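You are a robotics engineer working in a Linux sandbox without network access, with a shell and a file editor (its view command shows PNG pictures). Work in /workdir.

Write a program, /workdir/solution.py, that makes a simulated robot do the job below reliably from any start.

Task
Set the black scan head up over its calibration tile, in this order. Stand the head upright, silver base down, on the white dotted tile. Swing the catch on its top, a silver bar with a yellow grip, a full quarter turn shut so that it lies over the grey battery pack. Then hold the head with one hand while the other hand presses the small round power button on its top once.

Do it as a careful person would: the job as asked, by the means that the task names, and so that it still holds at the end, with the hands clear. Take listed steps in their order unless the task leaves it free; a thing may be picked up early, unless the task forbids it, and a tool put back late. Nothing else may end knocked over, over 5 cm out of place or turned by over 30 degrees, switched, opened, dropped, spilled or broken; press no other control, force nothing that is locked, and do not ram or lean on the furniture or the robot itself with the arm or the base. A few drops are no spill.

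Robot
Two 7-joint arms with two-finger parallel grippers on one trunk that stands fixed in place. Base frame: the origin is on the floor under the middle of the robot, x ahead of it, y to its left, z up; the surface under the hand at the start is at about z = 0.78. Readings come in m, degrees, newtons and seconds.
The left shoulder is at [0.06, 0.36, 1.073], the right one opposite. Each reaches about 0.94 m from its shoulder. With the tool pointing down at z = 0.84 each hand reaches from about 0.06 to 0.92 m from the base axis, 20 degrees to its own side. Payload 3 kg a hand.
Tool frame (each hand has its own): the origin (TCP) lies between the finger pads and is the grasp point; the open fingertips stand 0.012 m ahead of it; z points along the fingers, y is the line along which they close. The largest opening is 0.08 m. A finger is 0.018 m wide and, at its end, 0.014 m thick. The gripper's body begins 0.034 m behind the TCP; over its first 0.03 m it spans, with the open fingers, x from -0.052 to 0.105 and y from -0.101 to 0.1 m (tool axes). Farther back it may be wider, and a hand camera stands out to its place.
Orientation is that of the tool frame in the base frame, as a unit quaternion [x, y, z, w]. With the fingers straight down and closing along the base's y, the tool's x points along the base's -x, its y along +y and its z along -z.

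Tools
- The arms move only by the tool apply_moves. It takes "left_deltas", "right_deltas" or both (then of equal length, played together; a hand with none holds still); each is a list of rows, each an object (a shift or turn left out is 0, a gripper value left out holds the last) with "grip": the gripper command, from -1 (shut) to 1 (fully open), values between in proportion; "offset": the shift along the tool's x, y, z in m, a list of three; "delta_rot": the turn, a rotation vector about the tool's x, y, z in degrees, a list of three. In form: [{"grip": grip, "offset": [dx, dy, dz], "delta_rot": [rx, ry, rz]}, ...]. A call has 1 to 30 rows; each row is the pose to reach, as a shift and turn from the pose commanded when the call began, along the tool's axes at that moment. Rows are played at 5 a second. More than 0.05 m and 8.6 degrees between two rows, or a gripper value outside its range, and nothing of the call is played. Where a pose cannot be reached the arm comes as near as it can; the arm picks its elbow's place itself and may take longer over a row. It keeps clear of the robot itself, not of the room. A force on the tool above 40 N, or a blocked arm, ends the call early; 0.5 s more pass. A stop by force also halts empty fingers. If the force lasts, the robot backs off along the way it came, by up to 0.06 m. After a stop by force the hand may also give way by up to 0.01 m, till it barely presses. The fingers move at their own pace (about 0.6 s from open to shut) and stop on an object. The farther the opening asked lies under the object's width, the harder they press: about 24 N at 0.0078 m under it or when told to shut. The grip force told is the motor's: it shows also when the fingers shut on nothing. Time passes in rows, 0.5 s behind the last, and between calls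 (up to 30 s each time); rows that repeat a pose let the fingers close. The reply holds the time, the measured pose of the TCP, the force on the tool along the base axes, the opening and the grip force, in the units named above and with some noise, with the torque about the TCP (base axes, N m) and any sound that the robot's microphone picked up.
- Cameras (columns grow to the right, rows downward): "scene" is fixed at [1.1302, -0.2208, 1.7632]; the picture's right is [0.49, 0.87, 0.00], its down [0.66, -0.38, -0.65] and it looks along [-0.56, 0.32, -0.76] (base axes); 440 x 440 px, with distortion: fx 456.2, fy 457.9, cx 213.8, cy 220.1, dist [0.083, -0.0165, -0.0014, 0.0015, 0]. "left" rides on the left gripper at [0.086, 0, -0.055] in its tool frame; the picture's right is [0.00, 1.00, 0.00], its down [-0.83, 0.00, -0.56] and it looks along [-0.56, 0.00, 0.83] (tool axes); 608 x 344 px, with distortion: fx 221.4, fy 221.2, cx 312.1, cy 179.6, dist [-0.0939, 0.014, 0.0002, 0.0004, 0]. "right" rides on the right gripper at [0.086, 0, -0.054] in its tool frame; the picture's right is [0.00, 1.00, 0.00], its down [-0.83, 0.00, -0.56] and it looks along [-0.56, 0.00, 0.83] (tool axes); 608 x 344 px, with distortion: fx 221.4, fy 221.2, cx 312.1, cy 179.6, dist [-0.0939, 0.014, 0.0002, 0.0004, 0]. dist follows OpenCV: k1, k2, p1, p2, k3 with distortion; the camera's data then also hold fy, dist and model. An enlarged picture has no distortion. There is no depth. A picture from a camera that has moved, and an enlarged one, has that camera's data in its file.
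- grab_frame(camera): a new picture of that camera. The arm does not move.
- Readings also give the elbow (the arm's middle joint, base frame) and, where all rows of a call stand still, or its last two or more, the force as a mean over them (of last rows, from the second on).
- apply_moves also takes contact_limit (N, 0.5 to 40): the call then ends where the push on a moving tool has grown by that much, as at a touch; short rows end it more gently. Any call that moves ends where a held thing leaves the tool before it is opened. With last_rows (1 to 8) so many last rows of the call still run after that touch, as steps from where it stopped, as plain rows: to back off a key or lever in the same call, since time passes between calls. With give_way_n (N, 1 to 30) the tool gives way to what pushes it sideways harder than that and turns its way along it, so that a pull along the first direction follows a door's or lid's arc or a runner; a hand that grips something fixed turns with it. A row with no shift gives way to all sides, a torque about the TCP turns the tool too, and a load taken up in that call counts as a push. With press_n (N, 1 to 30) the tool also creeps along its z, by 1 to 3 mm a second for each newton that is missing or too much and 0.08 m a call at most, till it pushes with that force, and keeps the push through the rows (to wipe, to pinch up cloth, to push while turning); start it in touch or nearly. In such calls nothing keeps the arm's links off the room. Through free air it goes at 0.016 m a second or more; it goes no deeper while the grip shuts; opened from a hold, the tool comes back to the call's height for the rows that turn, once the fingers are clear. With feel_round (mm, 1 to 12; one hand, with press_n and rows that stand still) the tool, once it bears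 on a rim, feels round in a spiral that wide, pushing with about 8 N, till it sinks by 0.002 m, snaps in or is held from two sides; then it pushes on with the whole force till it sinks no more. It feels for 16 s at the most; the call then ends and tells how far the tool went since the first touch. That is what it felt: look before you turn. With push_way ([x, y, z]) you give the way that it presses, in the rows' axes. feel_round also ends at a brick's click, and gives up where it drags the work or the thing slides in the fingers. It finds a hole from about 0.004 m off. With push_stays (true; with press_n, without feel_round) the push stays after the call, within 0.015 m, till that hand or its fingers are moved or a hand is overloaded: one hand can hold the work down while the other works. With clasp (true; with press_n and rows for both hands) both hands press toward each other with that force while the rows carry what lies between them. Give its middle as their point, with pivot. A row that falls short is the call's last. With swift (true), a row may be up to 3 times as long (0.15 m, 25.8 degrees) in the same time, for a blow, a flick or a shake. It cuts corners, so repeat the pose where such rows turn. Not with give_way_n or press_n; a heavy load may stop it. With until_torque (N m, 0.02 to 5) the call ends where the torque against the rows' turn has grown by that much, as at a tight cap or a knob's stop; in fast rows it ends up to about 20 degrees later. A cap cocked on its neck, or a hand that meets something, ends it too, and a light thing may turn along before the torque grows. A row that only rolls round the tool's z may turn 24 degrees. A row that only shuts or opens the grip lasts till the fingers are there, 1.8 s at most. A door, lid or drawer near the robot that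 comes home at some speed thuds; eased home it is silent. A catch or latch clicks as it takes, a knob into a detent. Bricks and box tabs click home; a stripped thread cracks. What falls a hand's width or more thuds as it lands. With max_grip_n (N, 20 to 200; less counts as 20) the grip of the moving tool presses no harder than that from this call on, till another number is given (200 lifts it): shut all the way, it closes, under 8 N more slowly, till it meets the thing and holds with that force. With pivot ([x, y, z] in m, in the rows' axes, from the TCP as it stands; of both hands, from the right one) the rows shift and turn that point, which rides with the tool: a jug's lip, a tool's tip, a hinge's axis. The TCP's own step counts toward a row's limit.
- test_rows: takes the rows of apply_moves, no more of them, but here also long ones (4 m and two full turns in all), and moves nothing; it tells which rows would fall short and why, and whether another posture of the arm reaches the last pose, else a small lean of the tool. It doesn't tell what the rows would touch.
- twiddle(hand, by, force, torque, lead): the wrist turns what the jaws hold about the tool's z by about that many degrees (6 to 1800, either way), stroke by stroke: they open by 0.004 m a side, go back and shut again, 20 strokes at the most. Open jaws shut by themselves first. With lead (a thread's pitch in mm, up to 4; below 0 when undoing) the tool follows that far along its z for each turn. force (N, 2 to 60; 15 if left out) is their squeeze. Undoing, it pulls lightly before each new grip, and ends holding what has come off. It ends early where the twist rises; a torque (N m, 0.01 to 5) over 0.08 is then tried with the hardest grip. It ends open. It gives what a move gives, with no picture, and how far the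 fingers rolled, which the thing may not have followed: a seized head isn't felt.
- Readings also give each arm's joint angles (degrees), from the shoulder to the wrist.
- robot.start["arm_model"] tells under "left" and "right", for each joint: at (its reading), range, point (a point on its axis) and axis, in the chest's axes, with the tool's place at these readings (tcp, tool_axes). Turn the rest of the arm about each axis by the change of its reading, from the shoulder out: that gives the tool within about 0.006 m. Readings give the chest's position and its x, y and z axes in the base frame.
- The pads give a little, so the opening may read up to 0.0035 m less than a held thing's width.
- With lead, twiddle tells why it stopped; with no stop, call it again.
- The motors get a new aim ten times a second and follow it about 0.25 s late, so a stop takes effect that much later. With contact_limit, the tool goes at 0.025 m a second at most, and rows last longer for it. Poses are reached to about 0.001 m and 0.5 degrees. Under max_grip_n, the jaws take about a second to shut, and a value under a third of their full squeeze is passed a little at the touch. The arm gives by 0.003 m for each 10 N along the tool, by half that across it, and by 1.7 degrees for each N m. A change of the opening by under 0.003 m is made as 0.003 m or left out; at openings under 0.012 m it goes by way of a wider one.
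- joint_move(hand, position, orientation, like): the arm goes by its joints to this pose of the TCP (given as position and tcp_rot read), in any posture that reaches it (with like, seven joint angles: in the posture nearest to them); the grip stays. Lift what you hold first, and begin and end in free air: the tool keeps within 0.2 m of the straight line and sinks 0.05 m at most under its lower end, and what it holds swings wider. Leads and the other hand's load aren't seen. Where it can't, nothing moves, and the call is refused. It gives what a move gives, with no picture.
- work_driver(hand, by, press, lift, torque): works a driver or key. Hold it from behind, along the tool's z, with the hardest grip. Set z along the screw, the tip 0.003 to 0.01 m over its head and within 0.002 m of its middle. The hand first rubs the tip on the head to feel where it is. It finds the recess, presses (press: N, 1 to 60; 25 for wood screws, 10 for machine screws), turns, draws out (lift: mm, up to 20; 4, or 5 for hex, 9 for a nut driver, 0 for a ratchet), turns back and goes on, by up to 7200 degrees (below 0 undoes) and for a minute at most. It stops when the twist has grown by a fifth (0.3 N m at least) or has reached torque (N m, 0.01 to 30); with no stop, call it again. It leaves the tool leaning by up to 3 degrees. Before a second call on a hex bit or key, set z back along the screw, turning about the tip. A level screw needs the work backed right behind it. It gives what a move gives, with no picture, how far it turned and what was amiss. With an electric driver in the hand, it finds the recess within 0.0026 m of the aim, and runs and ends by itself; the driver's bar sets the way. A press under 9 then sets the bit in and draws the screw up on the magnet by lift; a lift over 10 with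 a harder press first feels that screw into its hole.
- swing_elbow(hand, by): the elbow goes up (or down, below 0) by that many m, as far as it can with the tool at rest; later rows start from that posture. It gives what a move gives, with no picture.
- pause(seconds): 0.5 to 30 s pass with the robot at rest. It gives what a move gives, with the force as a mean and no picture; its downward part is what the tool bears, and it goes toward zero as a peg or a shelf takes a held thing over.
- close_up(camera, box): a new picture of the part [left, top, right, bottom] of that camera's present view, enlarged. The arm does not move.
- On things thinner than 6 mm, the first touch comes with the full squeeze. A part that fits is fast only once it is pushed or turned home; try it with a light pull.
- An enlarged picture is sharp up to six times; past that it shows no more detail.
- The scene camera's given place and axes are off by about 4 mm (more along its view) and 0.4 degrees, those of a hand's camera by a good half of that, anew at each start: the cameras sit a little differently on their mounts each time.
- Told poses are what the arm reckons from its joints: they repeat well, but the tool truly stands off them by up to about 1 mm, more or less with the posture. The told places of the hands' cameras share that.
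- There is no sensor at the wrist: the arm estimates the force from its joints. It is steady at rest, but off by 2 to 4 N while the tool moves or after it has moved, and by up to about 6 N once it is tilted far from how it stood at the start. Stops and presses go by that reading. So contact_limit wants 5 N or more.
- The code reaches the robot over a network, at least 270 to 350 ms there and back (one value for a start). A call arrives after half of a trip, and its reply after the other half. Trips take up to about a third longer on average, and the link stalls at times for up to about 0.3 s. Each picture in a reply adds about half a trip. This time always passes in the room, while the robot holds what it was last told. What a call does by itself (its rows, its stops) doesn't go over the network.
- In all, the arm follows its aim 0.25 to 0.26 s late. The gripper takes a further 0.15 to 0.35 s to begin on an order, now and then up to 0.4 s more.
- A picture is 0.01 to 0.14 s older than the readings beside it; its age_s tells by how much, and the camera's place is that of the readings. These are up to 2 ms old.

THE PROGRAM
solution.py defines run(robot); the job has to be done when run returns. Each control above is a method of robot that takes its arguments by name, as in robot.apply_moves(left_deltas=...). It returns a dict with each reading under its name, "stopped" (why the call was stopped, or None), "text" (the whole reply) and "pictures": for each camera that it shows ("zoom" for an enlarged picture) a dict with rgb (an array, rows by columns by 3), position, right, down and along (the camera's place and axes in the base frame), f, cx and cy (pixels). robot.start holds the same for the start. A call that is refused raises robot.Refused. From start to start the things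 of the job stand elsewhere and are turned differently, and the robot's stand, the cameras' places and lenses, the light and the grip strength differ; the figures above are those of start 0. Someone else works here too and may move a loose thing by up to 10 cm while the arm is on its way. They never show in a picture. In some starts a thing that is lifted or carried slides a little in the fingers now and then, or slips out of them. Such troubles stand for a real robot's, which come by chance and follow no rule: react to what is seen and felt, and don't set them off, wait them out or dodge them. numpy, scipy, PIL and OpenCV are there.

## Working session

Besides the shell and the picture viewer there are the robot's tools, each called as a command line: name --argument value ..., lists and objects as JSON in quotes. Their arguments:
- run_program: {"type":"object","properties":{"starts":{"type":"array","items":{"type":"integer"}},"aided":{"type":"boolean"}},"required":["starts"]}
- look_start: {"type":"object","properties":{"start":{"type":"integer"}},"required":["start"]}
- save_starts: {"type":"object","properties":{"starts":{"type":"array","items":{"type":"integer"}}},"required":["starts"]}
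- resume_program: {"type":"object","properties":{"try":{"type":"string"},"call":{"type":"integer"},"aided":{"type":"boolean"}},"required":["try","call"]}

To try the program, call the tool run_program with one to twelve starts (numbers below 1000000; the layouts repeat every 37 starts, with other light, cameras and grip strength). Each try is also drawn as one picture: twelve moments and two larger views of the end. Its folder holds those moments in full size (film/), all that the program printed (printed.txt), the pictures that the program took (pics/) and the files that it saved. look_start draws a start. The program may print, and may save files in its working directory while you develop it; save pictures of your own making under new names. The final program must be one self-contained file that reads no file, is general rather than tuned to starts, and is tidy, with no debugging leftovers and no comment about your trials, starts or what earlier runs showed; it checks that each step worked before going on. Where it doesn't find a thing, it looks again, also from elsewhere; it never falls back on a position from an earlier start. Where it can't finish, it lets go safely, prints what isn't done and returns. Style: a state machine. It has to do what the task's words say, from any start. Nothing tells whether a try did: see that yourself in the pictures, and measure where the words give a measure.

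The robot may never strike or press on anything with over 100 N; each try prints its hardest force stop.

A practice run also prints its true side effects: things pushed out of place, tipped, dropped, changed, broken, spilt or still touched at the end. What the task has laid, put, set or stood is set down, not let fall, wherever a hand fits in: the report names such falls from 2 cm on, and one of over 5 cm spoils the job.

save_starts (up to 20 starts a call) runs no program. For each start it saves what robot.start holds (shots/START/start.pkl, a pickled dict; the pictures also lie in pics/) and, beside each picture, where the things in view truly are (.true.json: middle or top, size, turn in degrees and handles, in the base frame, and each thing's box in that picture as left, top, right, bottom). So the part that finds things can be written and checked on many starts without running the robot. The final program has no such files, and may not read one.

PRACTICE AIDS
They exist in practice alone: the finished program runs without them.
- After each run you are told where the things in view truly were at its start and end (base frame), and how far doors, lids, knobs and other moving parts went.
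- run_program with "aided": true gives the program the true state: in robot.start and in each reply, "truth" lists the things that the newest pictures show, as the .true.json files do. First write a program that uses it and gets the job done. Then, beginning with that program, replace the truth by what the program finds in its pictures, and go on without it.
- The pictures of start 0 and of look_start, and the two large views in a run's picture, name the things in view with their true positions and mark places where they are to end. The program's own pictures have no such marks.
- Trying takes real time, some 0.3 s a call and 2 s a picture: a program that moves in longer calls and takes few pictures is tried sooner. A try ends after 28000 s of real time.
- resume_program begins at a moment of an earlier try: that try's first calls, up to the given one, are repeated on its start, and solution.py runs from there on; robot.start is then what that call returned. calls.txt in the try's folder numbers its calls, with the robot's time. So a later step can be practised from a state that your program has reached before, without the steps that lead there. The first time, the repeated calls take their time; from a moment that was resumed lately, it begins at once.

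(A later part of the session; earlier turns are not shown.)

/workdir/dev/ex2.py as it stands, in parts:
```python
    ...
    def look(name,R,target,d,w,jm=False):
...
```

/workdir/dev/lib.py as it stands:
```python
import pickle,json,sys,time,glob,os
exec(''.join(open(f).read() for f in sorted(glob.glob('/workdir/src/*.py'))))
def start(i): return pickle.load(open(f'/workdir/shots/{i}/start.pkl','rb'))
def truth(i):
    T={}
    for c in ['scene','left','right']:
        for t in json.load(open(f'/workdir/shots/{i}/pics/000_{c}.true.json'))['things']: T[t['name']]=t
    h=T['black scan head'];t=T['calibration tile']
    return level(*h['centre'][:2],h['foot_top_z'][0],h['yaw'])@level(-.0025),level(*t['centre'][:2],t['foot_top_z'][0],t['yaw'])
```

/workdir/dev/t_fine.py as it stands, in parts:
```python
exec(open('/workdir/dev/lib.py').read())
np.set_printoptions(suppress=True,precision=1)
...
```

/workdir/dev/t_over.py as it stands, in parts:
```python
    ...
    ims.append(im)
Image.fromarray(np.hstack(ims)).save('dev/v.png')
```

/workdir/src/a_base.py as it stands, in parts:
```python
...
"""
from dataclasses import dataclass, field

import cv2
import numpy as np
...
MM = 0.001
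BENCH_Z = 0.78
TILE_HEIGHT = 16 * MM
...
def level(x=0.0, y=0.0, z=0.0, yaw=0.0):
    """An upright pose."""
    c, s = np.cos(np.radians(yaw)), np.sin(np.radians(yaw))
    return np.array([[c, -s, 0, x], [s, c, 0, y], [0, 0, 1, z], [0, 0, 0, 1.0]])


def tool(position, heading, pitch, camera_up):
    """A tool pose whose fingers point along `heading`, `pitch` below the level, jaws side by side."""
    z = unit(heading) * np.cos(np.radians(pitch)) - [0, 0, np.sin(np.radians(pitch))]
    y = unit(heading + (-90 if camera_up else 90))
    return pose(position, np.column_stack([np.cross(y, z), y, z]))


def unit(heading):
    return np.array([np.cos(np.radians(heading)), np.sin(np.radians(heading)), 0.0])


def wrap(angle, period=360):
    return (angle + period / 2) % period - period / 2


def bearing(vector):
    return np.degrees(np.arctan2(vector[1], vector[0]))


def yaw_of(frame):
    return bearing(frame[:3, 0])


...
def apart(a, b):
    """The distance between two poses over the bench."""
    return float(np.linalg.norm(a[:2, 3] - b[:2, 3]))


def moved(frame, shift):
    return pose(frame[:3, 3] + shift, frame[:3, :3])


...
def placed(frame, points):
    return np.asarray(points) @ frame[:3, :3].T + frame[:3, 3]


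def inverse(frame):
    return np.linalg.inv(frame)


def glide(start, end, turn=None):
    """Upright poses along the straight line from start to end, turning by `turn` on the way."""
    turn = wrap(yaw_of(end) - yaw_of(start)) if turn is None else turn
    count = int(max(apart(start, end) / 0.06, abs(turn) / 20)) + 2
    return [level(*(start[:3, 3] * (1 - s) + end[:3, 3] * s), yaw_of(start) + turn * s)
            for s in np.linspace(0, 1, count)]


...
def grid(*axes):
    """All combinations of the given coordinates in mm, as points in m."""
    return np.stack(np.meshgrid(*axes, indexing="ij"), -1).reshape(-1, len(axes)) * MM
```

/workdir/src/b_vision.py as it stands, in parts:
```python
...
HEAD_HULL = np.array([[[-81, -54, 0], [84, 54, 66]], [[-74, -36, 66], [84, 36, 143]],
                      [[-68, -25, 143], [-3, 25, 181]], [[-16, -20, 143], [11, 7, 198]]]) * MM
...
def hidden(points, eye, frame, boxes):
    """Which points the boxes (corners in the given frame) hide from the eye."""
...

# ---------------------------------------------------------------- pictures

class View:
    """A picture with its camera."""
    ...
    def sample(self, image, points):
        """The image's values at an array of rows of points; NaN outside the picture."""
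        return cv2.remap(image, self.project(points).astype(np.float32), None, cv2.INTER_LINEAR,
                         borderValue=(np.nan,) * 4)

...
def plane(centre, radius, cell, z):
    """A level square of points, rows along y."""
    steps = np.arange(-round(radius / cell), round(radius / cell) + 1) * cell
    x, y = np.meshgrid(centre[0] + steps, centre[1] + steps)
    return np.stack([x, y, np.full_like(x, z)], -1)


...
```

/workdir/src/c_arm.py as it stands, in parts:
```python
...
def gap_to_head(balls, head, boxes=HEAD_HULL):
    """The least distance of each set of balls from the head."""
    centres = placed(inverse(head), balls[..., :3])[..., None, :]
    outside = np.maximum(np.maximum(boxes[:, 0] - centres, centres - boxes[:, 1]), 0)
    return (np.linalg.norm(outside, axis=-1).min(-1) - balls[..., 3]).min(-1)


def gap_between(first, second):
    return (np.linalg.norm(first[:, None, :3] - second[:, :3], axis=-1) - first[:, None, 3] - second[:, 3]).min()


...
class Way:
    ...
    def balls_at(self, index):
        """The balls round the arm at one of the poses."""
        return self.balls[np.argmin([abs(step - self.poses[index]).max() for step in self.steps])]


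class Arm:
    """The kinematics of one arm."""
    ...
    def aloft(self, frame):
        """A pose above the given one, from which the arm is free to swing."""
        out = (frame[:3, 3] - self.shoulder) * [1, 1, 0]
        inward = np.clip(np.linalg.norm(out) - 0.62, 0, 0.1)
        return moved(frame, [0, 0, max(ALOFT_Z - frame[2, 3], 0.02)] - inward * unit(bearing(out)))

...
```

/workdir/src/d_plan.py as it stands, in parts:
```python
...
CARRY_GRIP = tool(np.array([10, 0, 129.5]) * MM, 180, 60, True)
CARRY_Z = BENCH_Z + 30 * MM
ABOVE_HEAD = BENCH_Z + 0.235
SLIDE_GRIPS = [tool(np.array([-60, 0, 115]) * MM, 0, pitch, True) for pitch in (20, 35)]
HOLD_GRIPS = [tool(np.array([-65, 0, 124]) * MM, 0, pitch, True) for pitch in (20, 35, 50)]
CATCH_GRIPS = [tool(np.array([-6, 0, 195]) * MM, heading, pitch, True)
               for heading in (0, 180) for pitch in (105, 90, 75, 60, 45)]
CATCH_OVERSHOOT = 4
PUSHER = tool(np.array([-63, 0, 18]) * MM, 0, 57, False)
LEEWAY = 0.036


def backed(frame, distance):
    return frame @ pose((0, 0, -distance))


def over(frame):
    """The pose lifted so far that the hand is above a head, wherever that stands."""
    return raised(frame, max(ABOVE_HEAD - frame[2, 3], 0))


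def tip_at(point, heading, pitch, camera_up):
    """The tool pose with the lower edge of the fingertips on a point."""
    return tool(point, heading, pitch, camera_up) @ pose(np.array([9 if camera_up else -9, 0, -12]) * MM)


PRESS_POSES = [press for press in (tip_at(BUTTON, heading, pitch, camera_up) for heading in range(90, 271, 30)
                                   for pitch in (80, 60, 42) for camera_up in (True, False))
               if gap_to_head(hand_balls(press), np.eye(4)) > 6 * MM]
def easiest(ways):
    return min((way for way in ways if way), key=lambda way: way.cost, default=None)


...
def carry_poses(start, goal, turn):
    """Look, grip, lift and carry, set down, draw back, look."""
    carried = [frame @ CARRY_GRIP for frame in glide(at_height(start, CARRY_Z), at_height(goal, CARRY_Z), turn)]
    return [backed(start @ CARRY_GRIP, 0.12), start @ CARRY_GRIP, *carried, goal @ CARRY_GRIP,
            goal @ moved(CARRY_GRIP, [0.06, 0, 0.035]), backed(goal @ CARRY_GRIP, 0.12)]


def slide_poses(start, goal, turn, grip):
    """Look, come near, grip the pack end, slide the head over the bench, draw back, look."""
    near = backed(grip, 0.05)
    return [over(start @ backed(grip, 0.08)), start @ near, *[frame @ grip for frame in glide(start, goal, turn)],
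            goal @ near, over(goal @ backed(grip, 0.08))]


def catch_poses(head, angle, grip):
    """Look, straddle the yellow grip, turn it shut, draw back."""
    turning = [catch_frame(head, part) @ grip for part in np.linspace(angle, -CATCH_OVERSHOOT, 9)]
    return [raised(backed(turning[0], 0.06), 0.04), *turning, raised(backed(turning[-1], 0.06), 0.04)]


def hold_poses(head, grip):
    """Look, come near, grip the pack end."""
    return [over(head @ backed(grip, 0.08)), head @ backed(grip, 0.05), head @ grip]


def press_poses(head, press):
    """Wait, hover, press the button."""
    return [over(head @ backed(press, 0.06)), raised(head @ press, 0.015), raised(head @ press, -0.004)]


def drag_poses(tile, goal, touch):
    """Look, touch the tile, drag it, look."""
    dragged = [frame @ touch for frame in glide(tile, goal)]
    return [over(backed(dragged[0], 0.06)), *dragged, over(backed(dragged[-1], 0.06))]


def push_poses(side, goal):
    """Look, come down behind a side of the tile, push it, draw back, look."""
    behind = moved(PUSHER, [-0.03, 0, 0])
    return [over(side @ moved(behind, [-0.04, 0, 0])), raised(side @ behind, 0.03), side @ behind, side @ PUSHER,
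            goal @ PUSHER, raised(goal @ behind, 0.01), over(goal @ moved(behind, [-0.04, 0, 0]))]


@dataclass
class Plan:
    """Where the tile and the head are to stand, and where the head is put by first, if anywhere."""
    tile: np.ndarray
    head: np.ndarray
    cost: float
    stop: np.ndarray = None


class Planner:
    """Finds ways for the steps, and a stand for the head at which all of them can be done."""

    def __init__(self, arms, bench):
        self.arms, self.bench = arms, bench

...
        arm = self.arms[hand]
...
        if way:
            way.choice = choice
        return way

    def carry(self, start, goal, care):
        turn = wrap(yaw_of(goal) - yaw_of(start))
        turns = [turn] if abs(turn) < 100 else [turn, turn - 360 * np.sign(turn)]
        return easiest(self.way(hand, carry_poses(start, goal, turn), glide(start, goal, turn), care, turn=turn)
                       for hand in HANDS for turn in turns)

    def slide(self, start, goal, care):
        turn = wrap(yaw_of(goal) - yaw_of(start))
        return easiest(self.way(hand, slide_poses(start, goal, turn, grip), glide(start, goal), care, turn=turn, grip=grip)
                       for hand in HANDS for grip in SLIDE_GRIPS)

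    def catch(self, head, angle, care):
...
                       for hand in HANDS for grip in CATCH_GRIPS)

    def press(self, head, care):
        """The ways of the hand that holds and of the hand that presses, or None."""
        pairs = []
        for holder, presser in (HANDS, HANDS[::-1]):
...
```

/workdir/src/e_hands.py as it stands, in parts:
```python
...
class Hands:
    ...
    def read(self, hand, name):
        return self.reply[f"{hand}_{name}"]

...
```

```bash
cd /workdir; cat > src/b2_bench.py <<'EOF'

class Bench:
    """A map of where the bench top is bare."""
    CELL = 0.01

    def __init__(self, views, head, tile):
        self.points = plane((0.65, 0.2), 0.9, self.CELL, BENCH_Z)
        flat = self.points.reshape(-1, 3)
        to_head, to_tile = (np.linalg.norm(self.points[..., :2] - frame[:2, 3], axis=-1) for frame in (head, tile))
        votes = np.zeros(to_head.shape)
        for view in views:
            colours = np.log(view.sample(cv2.medianBlur(view.rgb, 3), self.points) + 10)
            seen = (~np.isnan(colours[..., 0]) & (to_tile > 0.085)
                    & ~hidden(flat, view.eye, head, HEAD_HULL + [[-0.025], [0.025]]).reshape(votes.shape))
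            near = seen & (np.minimum(to_head, to_tile) < 0.2)
            if near.sum() < 100:
                continue
            light = colours.mean(-1)
            usual = np.median(colours[near & (light >= np.median(light[near]))], axis=0)
            tint = abs(colours - usual - (light - usual.mean())[..., None]).max(-1)
            rough = ndimage.morphological_gradient(np.nan_to_num(light), 3)
            bare = (light - usual.mean() > -0.7) & (tint < 0.1) & (rough < 0.6)
            votes += seen * np.where(bare, 1, -0.6)
        self.bare = ndimage.median_filter((votes > 0) | (to_head < 0.07) | (to_tile < 0.06)
                                          | ((votes == 0) & (np.minimum(to_head, to_tile) < 0.12)), 3)

    def is_clear(self, start, end, radius):
        """Whether a disc finds bare bench all the way from where it stands to the end."""
        offsets = self.points[~self.bare][:, :2] - start[:2, 3]
        line = end[:2, 3] - start[:2, 3]
        share = np.clip(offsets @ line / max(line @ line, 1e-9), 0, 1)
        from_start = np.linalg.norm(offsets, axis=1)
        from_line = np.linalg.norm(offsets - share[:, None] * line, axis=1)
        return bool((from_line > np.minimum(radius, from_start.min() - self.CELL)).all())
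EOF
mv src/b2_bench.py src/b_z_bench.py
cat > dev/t_bench.py <<'EOF'
exec(open('/workdir/dev/lib.py').read())
from PIL import Image
ims=[]
for i in range(37):
    s=start(i); H,T=truth(i); V=[View(p) for p in s['pictures'].values()]; B=Bench(V,H,T)
    im=np.nan_to_num(View(s['pictures']['scene']).sample(View(s['pictures']['scene']).rgb,B.points))*0.6
    im[B.bare]+=[0,100,0]
    for F,c in((H,(255,0,0)),(T,(0,0,255))): cv2.circle(im,(int((F[0,3]+0.25)*100),int((F[1,3]+0.7)*100)),5,c,1)
    im=np.ascontiguousarray(im[::-1,40:].clip(0,255).astype(np.uint8)); cv2.putText(im,str(i),(2,14),0,0.5,(255,255,0)); ims.append(im)
ims+=[ims[0]*0]*3
Image.fromarray(np.vstack([np.hstack(ims[k:k+10]) for k in range(0,40,10)])).save('dev/v.png')
EOF
python3 dev/t_bench.py
```

```text
(no output)
```

View /workdir/dev/v.png

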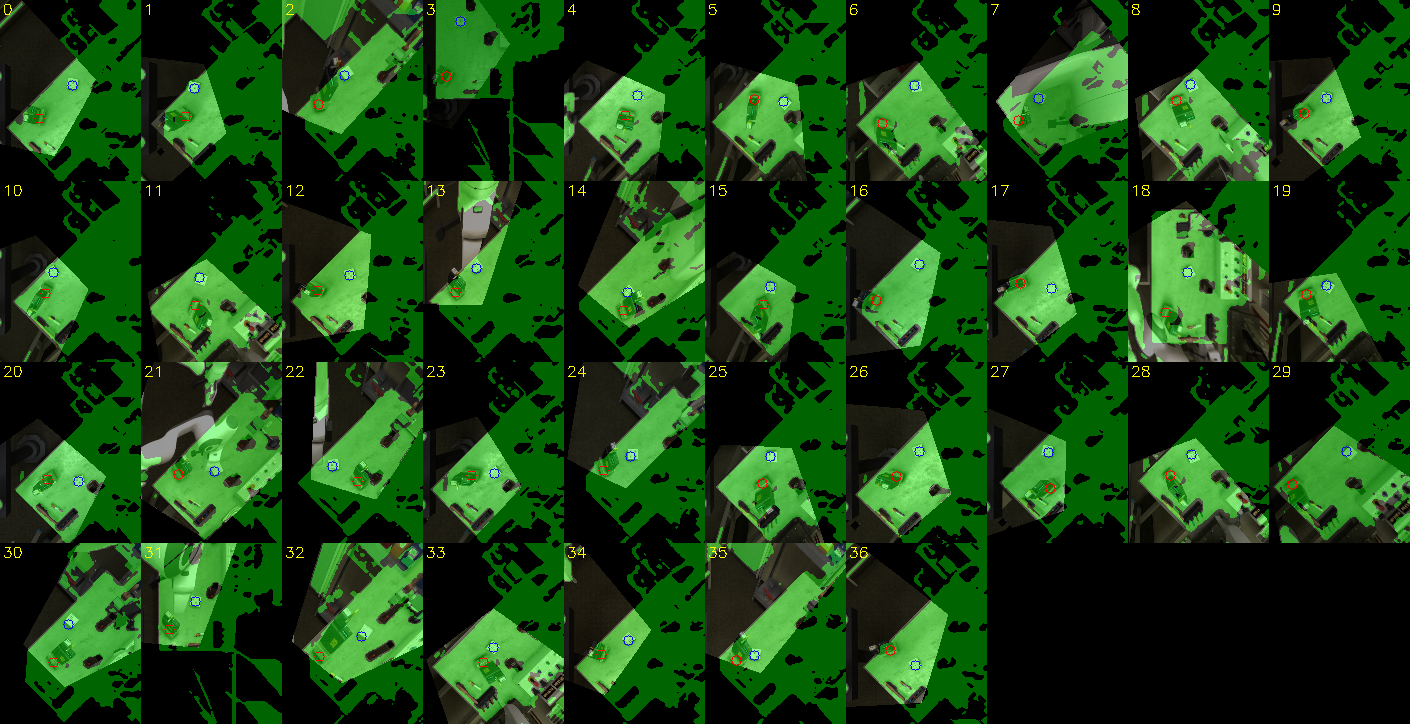

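```bash
cd /workdir; sed -i "s/V=\[View(p) for p in s\['pictures'\].values()\]/V=[View(s['pictures'][h]) for h in HANDS]/; s/im=np.nan_to_num(View(s\['pictures'\]\['scene'\]).sample(View(s\['pictures'\]\['scene'\]).rgb,B.points))\*0.6/im=np.nan_to_num(V[0].sample(V[0].rgb,B.points))*0.6/" dev/t_bench.py; python3 dev/t_bench.py
```

```text
(no output)
```

View /workdir/dev/v.png

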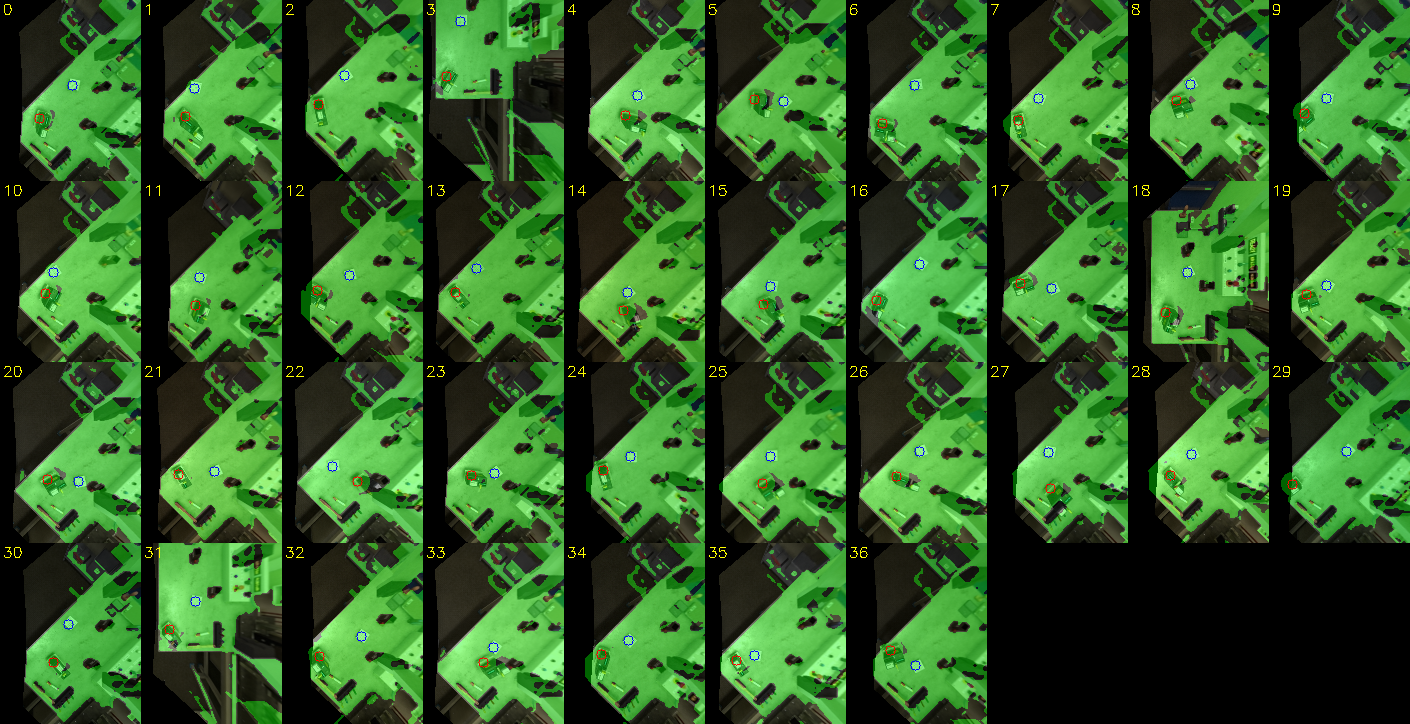

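```bash
cd /workdir; cat > src/b_z_bench.py <<'EOF'

class Bench:
    """A map of where the bench top is bare, from the hands' views; the scene's fills in round the head."""
    CELL = 0.01

    def __init__(self, views, head, tile):
        self.points = plane((0.65, 0.2), 0.9, self.CELL, BENCH_Z)
        to_head, to_tile = (np.linalg.norm(self.points[..., :2] - frame[:2, 3], axis=-1) for frame in (head, tile))
        votes, shaded = np.zeros(to_head.shape), to_tile < 0.085
        for camera, view in views:
            colours = np.log(view.sample(cv2.medianBlur(view.rgb, 3), self.points) + 10)
            behind = hidden(self.points.reshape(-1, 3), view.eye, head, HEAD_HULL + [[-0.025], [0.025]])
            behind = behind.reshape(votes.shape)
            seen = ~np.isnan(colours[..., 0]) & (to_tile > 0.085) & ~behind
            near = seen & (np.minimum(to_head, to_tile) < 0.2)
            if near.sum() < 100:
                continue
            light = colours.mean(-1)
            usual = np.median(colours[near & (light >= np.median(light[near]))], axis=0)
            tint = abs(colours - usual - (light - usual.mean())[..., None]).max(-1)
            rough = ndimage.morphological_gradient(np.nan_to_num(light), 3)
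            bare = (light - usual.mean() > -0.7) & (tint < 0.1) & (rough < 0.6)
            votes += seen * np.where(bare, 1, -0.6) * (1 if camera in HANDS else 0.1 * (to_head < 0.3))
            shaded |= behind & (camera in HANDS)
        self.bare = ndimage.median_filter((votes > 0) | ((votes == 0) & shaded), 3)

    def is_clear(self, start, end, radius):
        """Whether a disc finds bare bench all the way, or no less of it than where it starts."""
        offsets = self.points[~self.bare][:, :2] - start[:2, 3]
        line = end[:2, 3] - start[:2, 3]
        share = np.clip(offsets @ line / max(line @ line, 1e-9), 0, 1)
        from_start = np.linalg.norm(offsets, axis=1)
        from_line = np.linalg.norm(offsets - share[:, None] * line, axis=1)
        return bool(from_line.min() > min(radius, max(from_start.min() - self.CELL / 2, radius / 2)))
EOF
sed -i "s/V=\[View(s\['pictures'\]\[h\]) for h in HANDS\]; B=Bench(V,H,T)/V=[View(s['pictures'][h]) for h in HANDS]; B=Bench([(c,View(p)) for c,p in s['pictures'].items()],H,T)/" dev/t_bench.py; python3 dev/t_bench.py
python3 - <<'EOF'
s=open('/workdir/src/d_plan.py').read()
a=s.index('@dataclass\nclass Plan')
s=s[:a]+'''@dataclass
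class Plan:
    """Where the tile and the head are to stand, and the way of the next step toward that."""
    tile: np.ndarray
    head: np.ndarray
    cost: float
    way: Way


class Planner:
    """Finds ways for the steps, and a stand for the head at which all of them can be done."""

    def __init__(self, arms, bench):
        self.arms, self.bench = arms, bench

    def way(self, hand, poses, heads, care, **choice):
        arm = self.arms[hand]
        way = arm.way([arm.aloft(poses[0]), *poses, arm.aloft(poses[-1])], heads, care)
        if way:
            way.choice = choice
        return way

    def carry(self, start, goal, care):
        turn = wrap(yaw_of(goal) - yaw_of(start))
        turns = [turn] if abs(turn) < 100 else [turn, turn - 360 * np.sign(turn)]
        return easiest(self.way(hand, carry_poses(start, goal, turn), glide(start, goal, turn), care,
                                step="carry", goal=goal, turn=turn) for hand in HANDS for turn in turns)

    def slide(self, start, goal, care):
        return easiest(self.way(hand, slide_poses(start, goal, grip), glide(start, goal), care,
                                step="slide", goal=goal, grip=grip) for hand in HANDS for grip in HOLD_GRIPS)

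    def catch(self, head, angle, care):
        return easiest(self.way(hand, catch_poses(head, angle, grip), [head], care, grip=grip)
                       for hand in HANDS for grip in CATCH_GRIPS)

    def press(self, head, care):
        """The cost and the ways of the hand that holds and of the hand that presses, or None."""
        pairs = []
        for holder, presser in (HANDS, HANDS[::-1]):
            holds = [self.way(holder, hold_poses(head, grip), [head], care, grip=grip) for grip in HOLD_GRIPS]
            holds = [hold for hold in holds if hold]
            for press in PRESS_POSES if holds else []:
                way = self.way(presser, press_poses(head, press), [head], care, press=press)
                for hold in holds if way else []:
                    gap = gap_between(hold.balls_at(-2), np.vstack(way.balls))
                    if gap > 0.02 + 0.01 * care:
                        pairs.append((hold.cost + way.cost + 2 * np.exp(-gap / 0.03), hold, way))
        return min(pairs, key=lambda pair: pair[0], default=None)

    def drag(self, tile, goal, head, care):
        if min(apart(head, spot) for spot in glide(tile, goal)) < 0.135 + 0.015 * care:
            return None
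        ways = []
        for hand, arm in self.arms.items():
            ahead = bearing(tile[:3, 3] - arm.shoulder) - yaw_of(tile)
            for pitch, short in ((60, 0), (45, 0.025)):
                for heading in ahead + np.array([0, -35, 35]):
                    touch = tip_at([0, 0, TILE_HEIGHT] - short * unit(heading), heading, pitch, True)
                    way = self.way(hand, drag_poses(tile, goal, touch), [head], care,
                                   step="drag", goal=goal, touch=touch)
                    if way and gap_to_head(np.vstack(way.balls), head) > 0.012 + 0.015 * care:
                        way.cost += 20 * short
                        ways.append(way)
        return easiest(ways)

    def push(self, tile, home, head, care):
        """A way to push the tile home by a side along which the head lies. It runs square to that side."""
        line = home[:3, 3] - tile[:3, 3]
        side = tile @ level(yaw=90 * np.round(wrap(bearing(line) - yaw_of(tile)) / 90))
        ahead, aside, _ = placed(inverse(side), home[:3, 3])
        if abs(wrap(yaw_of(head) - yaw_of(side) - 90, 180)) > 12 - 8 * care:
            return None
        for short in (0, 0.012, 0.024):
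            if np.hypot(short, aside) < LEEWAY - 0.01 * care:
                goal = side @ level(ahead - short)
                way = easiest(self.way(hand, push_poses(side, goal), [], care, side=side, goal=goal) for hand in HANDS)
                if way:
                    way.cost += 30 * short
                    return way
        return None

    def shut_and_push(self, tile, home, head, angle, care):
        """The cost of shutting the catch at a stand and of pushing the tile home, or None."""
        ways = [self.push(tile, home, head, care)] if apart(tile, home) > LEEWAY else []
        if all(ways) and angle > SHUT:
            ways.append(self.catch(head, angle, care))
        return sum(way.cost for way in ways) if all(ways) else None

    def will_do(self, tile, home, head, angle):
        """Whether the rest of the job can be done where the head now stands."""
        return self.shut_and_push(tile, home, head, angle, BOLD) is not None and bool(self.press(head, BOLD))

    def spots(self, tile, home):
        """Lists of places for the tile, from where it lies to ever farther from home, with their costs."""
        yield 0.0, [tile]
        inward = bearing(sum(arm.shoulder for arm in self.arms.values()) / 2 - home[:3, 3])
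        yield 1.0, [moved(home, 0.028 * unit(inward + aside)) for aside in (-50, -25, 0, 25, 50)]
        for length in np.arange(0.06, 0.75, 0.03):
            yield 2.0 + 3 * length, [
                home @ level(yaw=quarter + turn) @ level(length, yaw=-quarter)
                for turn in (0, -10, 10, -20, 20) for quarter in range(0, 360, 90)
                if abs(wrap(yaw_of(home) + quarter + turn - inward)) < 70]

    def direct(self, head, tile, spot, goal, care):
        """The ways that drag the tile to its spot, if need be, and carry the head onto it; or None."""
        ways = [self.carry(head, goal, care)]
        if ways[0] and spot is not tile:
            ways.insert(0, self.drag(tile, spot, head, care))
        return ways if all(ways) else None

    def by_stop(self, head, tile, spot, goal, care):
        """The like, with the head first carried or slid to a free place, to be gripped anew there."""
        shifts = sorted(grid(*[np.arange(-300, 301, 60)] * 2, 0), key=np.linalg.norm)
        found = []
        for shift in shifts:
            place = level(*(head[:2, 3] + shift[:2]), BENCH_Z, yaw_of(head))
            if min(apart(place, there) for there in glide(tile, spot)) < 0.16 - 0.02 * (spot is tile) \\
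                    or not self.bench.is_clear(head, place, 0.08):
                continue
            can_slide = min(apart(tile, there) for there in glide(head, place)) > min(0.13, apart(head, tile) - 0.005)
            for turn in range(-180, 180, 30):
                stop = place @ level(yaw=turn)
                first = self.carry(head, stop, care) or (can_slide and head[2, 3] < BENCH_Z + 0.005
                                                         and self.slide(head, stop, care))
                rest = first and self.direct(stop, tile, spot, goal, care)
                if rest:
                    first.cost += 1.0 + np.linalg.norm(shift) + abs(turn) / 500
                    found.append([first, *rest])
            if len(found) >= 4:
                break
        return min(found, key=lambda ways: sum(way.cost for way in ways), default=None)

    def stands(self, head, tile, home, angle, spots, care):
        """Plans for the given spots, tried from the most promising on."""
        trials = []
        for spot in spots:
            if spot is not tile and not self.bench.is_clear(tile, spot, 0.06):
                continue
            for turn in range(0, 360, 15 if apart(spot, home) < LEEWAY else 90):
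                goal = spot @ level(z=TILE_HEIGHT, yaw=turn + CATCH_OVERSHOOT)
                cost = self.shut_and_push(spot, home, goal, angle, care) if self.carry(goal, goal, care) else None
                if cost is not None:
                    cost += abs(wrap(yaw_of(spot) - yaw_of(home))) / 50
                    trials.append((self.direct(head, tile, spot, goal, care), cost, spot, goal))
        trials.sort(key=lambda trial: trial[1] + (sum(way.cost for way in trial[0]) if trial[0] else 2))
        for ways, cost, spot, goal in trials:
            pair = self.press(goal, care)
            ways = pair and (ways or self.by_stop(head, tile, spot, goal, care))
            if ways:
                yield Plan(spot, goal, cost + pair[0] + sum(way.cost for way in ways), ways[0])

    def choose(self, head, tile, home, angle):
        """The plan with the least moving about and the least strain, or None."""
        for care in (CAREFUL, BOLD):
            plans, rounds = [], 0
            for cost, spots in self.spots(tile, home):
                if plans and (rounds == 2 or cost + 1 > min(plan.cost for plan in plans)):
                    break
                rounds += bool(plans)
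                for plan in islice(self.stands(head, tile, home, angle, spots, care), 3):
                    plan.cost += cost
                    plans.append(plan)
            if plans:
                return min(plans, key=lambda plan: plan.cost)
        return None

    def keep_to(self, plan, head, tile):
        """The plan's next step from how things now stand, or None if that has become too hard."""
        spot = tile if apart(tile, plan.tile) < 0.012 else plan.tile
        goal = spot @ inverse(plan.tile) @ plan.head
        ways = self.direct(head, tile, spot, goal, (CAREFUL + BOLD) / 2)
        return ways and Plan(spot, goal, plan.cost, ways[0])
'''
s=s.replace('''SLIDE_GRIPS = [tool(np.array([-60, 0, 115]) * MM, 0, pitch, True) for pitch in (20, 35)]
''','').replace("CATCH_OVERSHOOT = 4","CATCH_OVERSHOOT = 2.5\nSHUT = 10").replace("LEEWAY = 0.036","LEEWAY = 0.036\nCAREFUL, BOLD = 1.0, 0.25").replace("CARRY_Z = BENCH_Z + 30 * MM","CARRY_Z = BENCH_Z + 28 * MM")
s=s.replace('''def slide_poses(start, goal, turn, grip):
    """Look, come near, grip the pack end, slide the head over the bench, draw back, look."""
    near = backed(grip, 0.05)
    return [over(start @ backed(grip, 0.08)), start @ near, *[frame @ grip for frame in glide(start, goal, turn)],
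            goal @ near, over(goal @ backed(grip, 0.08))]
''','''def slide_poses(start, goal, grip):
    """Look, come near, grip the pack end, slide the head over the bench, draw back, look."""
    return [*hold_poses(start, grip), *[frame @ grip for frame in glide(start, goal)[1:-1]],
            *hold_poses(goal, grip)[::-1]]
''').replace("return [over(head @ backed(grip, 0.08)), head @ backed(grip, 0.05), head @ grip]","return [head @ HOLD_LOOK, head @ backed(grip, 0.05), head @ grip]")
s=s.replace("CATCH_GRIPS =","HOLD_LOOK = tool(np.array([-110, 0, 225]) * MM, 0, 45, True)\nCATCH_GRIPS =")
open('/workdir/src/d_plan.py','w').write(s)
s=open('/workdir/src/a_base.py').read()
s=s.replace("from dataclasses import dataclass, field\n","from dataclasses import dataclass, field\nfrom itertools import islice\n")
open('/workdir/src/a_base.py','w').write(s)
EOF
cat > dev/t_plan.py <<'EOF'
exec(open('/workdir/dev/lib.py').read())
for i in map(int,sys.argv[1:]):
    s=start(i); H,T=truth(i); home=T; P=Planner({h:Arm(h,s) for h in HANDS},Bench([(c,View(p)) for c,p in s['pictures'].items()],H,T)); t=time.time(); out=[]
    p=P.choose(H,T,T,90); t=time.time()-t
    if not p: print(i,'NO PLAN',t); continue
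    c=p.cost
    while p:
        w=p.way; g=w.choice['goal']; o=T if w.choice['step']=='drag' else H
        out.append('%s/%s %.2f %d'%(w.choice['step'],w.hand[0],apart(o,g),w.choice.get('turn',wrap(yaw_of(g)-yaw_of(o)))))
        if w.choice['step']=='drag': T=g.copy()
        else: H=g
        if H[2,3]>0.79: break
        p=P.keep_to(p,H,T)
    print(i,'c%.1f'%c,out,P.will_do(T,home,H,90),'%.1fs'%t,flush=True)
EOF
(OMP_NUM_THREADS=1 timeout 560 python3 dev/t_plan.py $(seq 0 18) > /tmp/a.txt 2>&1 &  OMP_NUM_THREADS=1 timeout 560 python3 dev/t_plan.py $(seq 19 36) > /tmp/b.txt 2>&1; wait); cat /tmp/a.txt /tmp/b.txt
```

```text
0 c4.4 ['drag/l 0.12 0', 'carry/l 0.41 4'] True 17.1s
1 c0.8 ['carry/l 0.29 118'] True 6.3s
2 c6.2 ['carry/l 0.06 -30', 'drag/l 0.18 10', 'carry/l 0.25 64'] True 46.1s
3 c7.0 ['carry/l 0.12 -90', 'drag/l 0.51 0', 'carry/l 0.21 31'] True 209.7s
4 c6.0 ['slide/l 0.18 60', 'drag/l 0.15 -20', 'carry/l 0.24 51'] True 89.6s
5 c7.2 ['carry/l 0.17 -30', 'drag/l 0.21 20', 'carry/l 0.29 13'] True 58.5s
6 c4.1 ['drag/l 0.09 -10', 'carry/l 0.45 104'] True 18.7s
7 c0.9 ['carry/r 0.29 -18'] True 4.6s
8 c1.5 ['carry/l 0.21 56'] True 4.0s
9 c0.8 ['carry/l 0.27 56'] True 3.5s
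10 c0.8 ['carry/l 0.22 34'] True 5.1s
11 c1.2 ['carry/r 0.28 20'] True 5.2s
12 c4.2 ['drag/l 0.12 -9', 'carry/l 0.25 127'] True 30.6s
13 c1.3 ['carry/r 0.31 -46'] True 8.0s
14 c3.1 ['drag/l 0.03 0', 'carry/r 0.20 -20'] True 9.4s
19 c0.9 ['carry/l 0.22 71'] True 7.8s
20 c7.0 ['slide/l 0.22 30', 'drag/r 0.18 0', 'carry/l 0.24 44'] True 435.8s
21 c5.3 ['drag/l 0.12 -19', 'carry/r 0.24 -22'] True 46.3s
```

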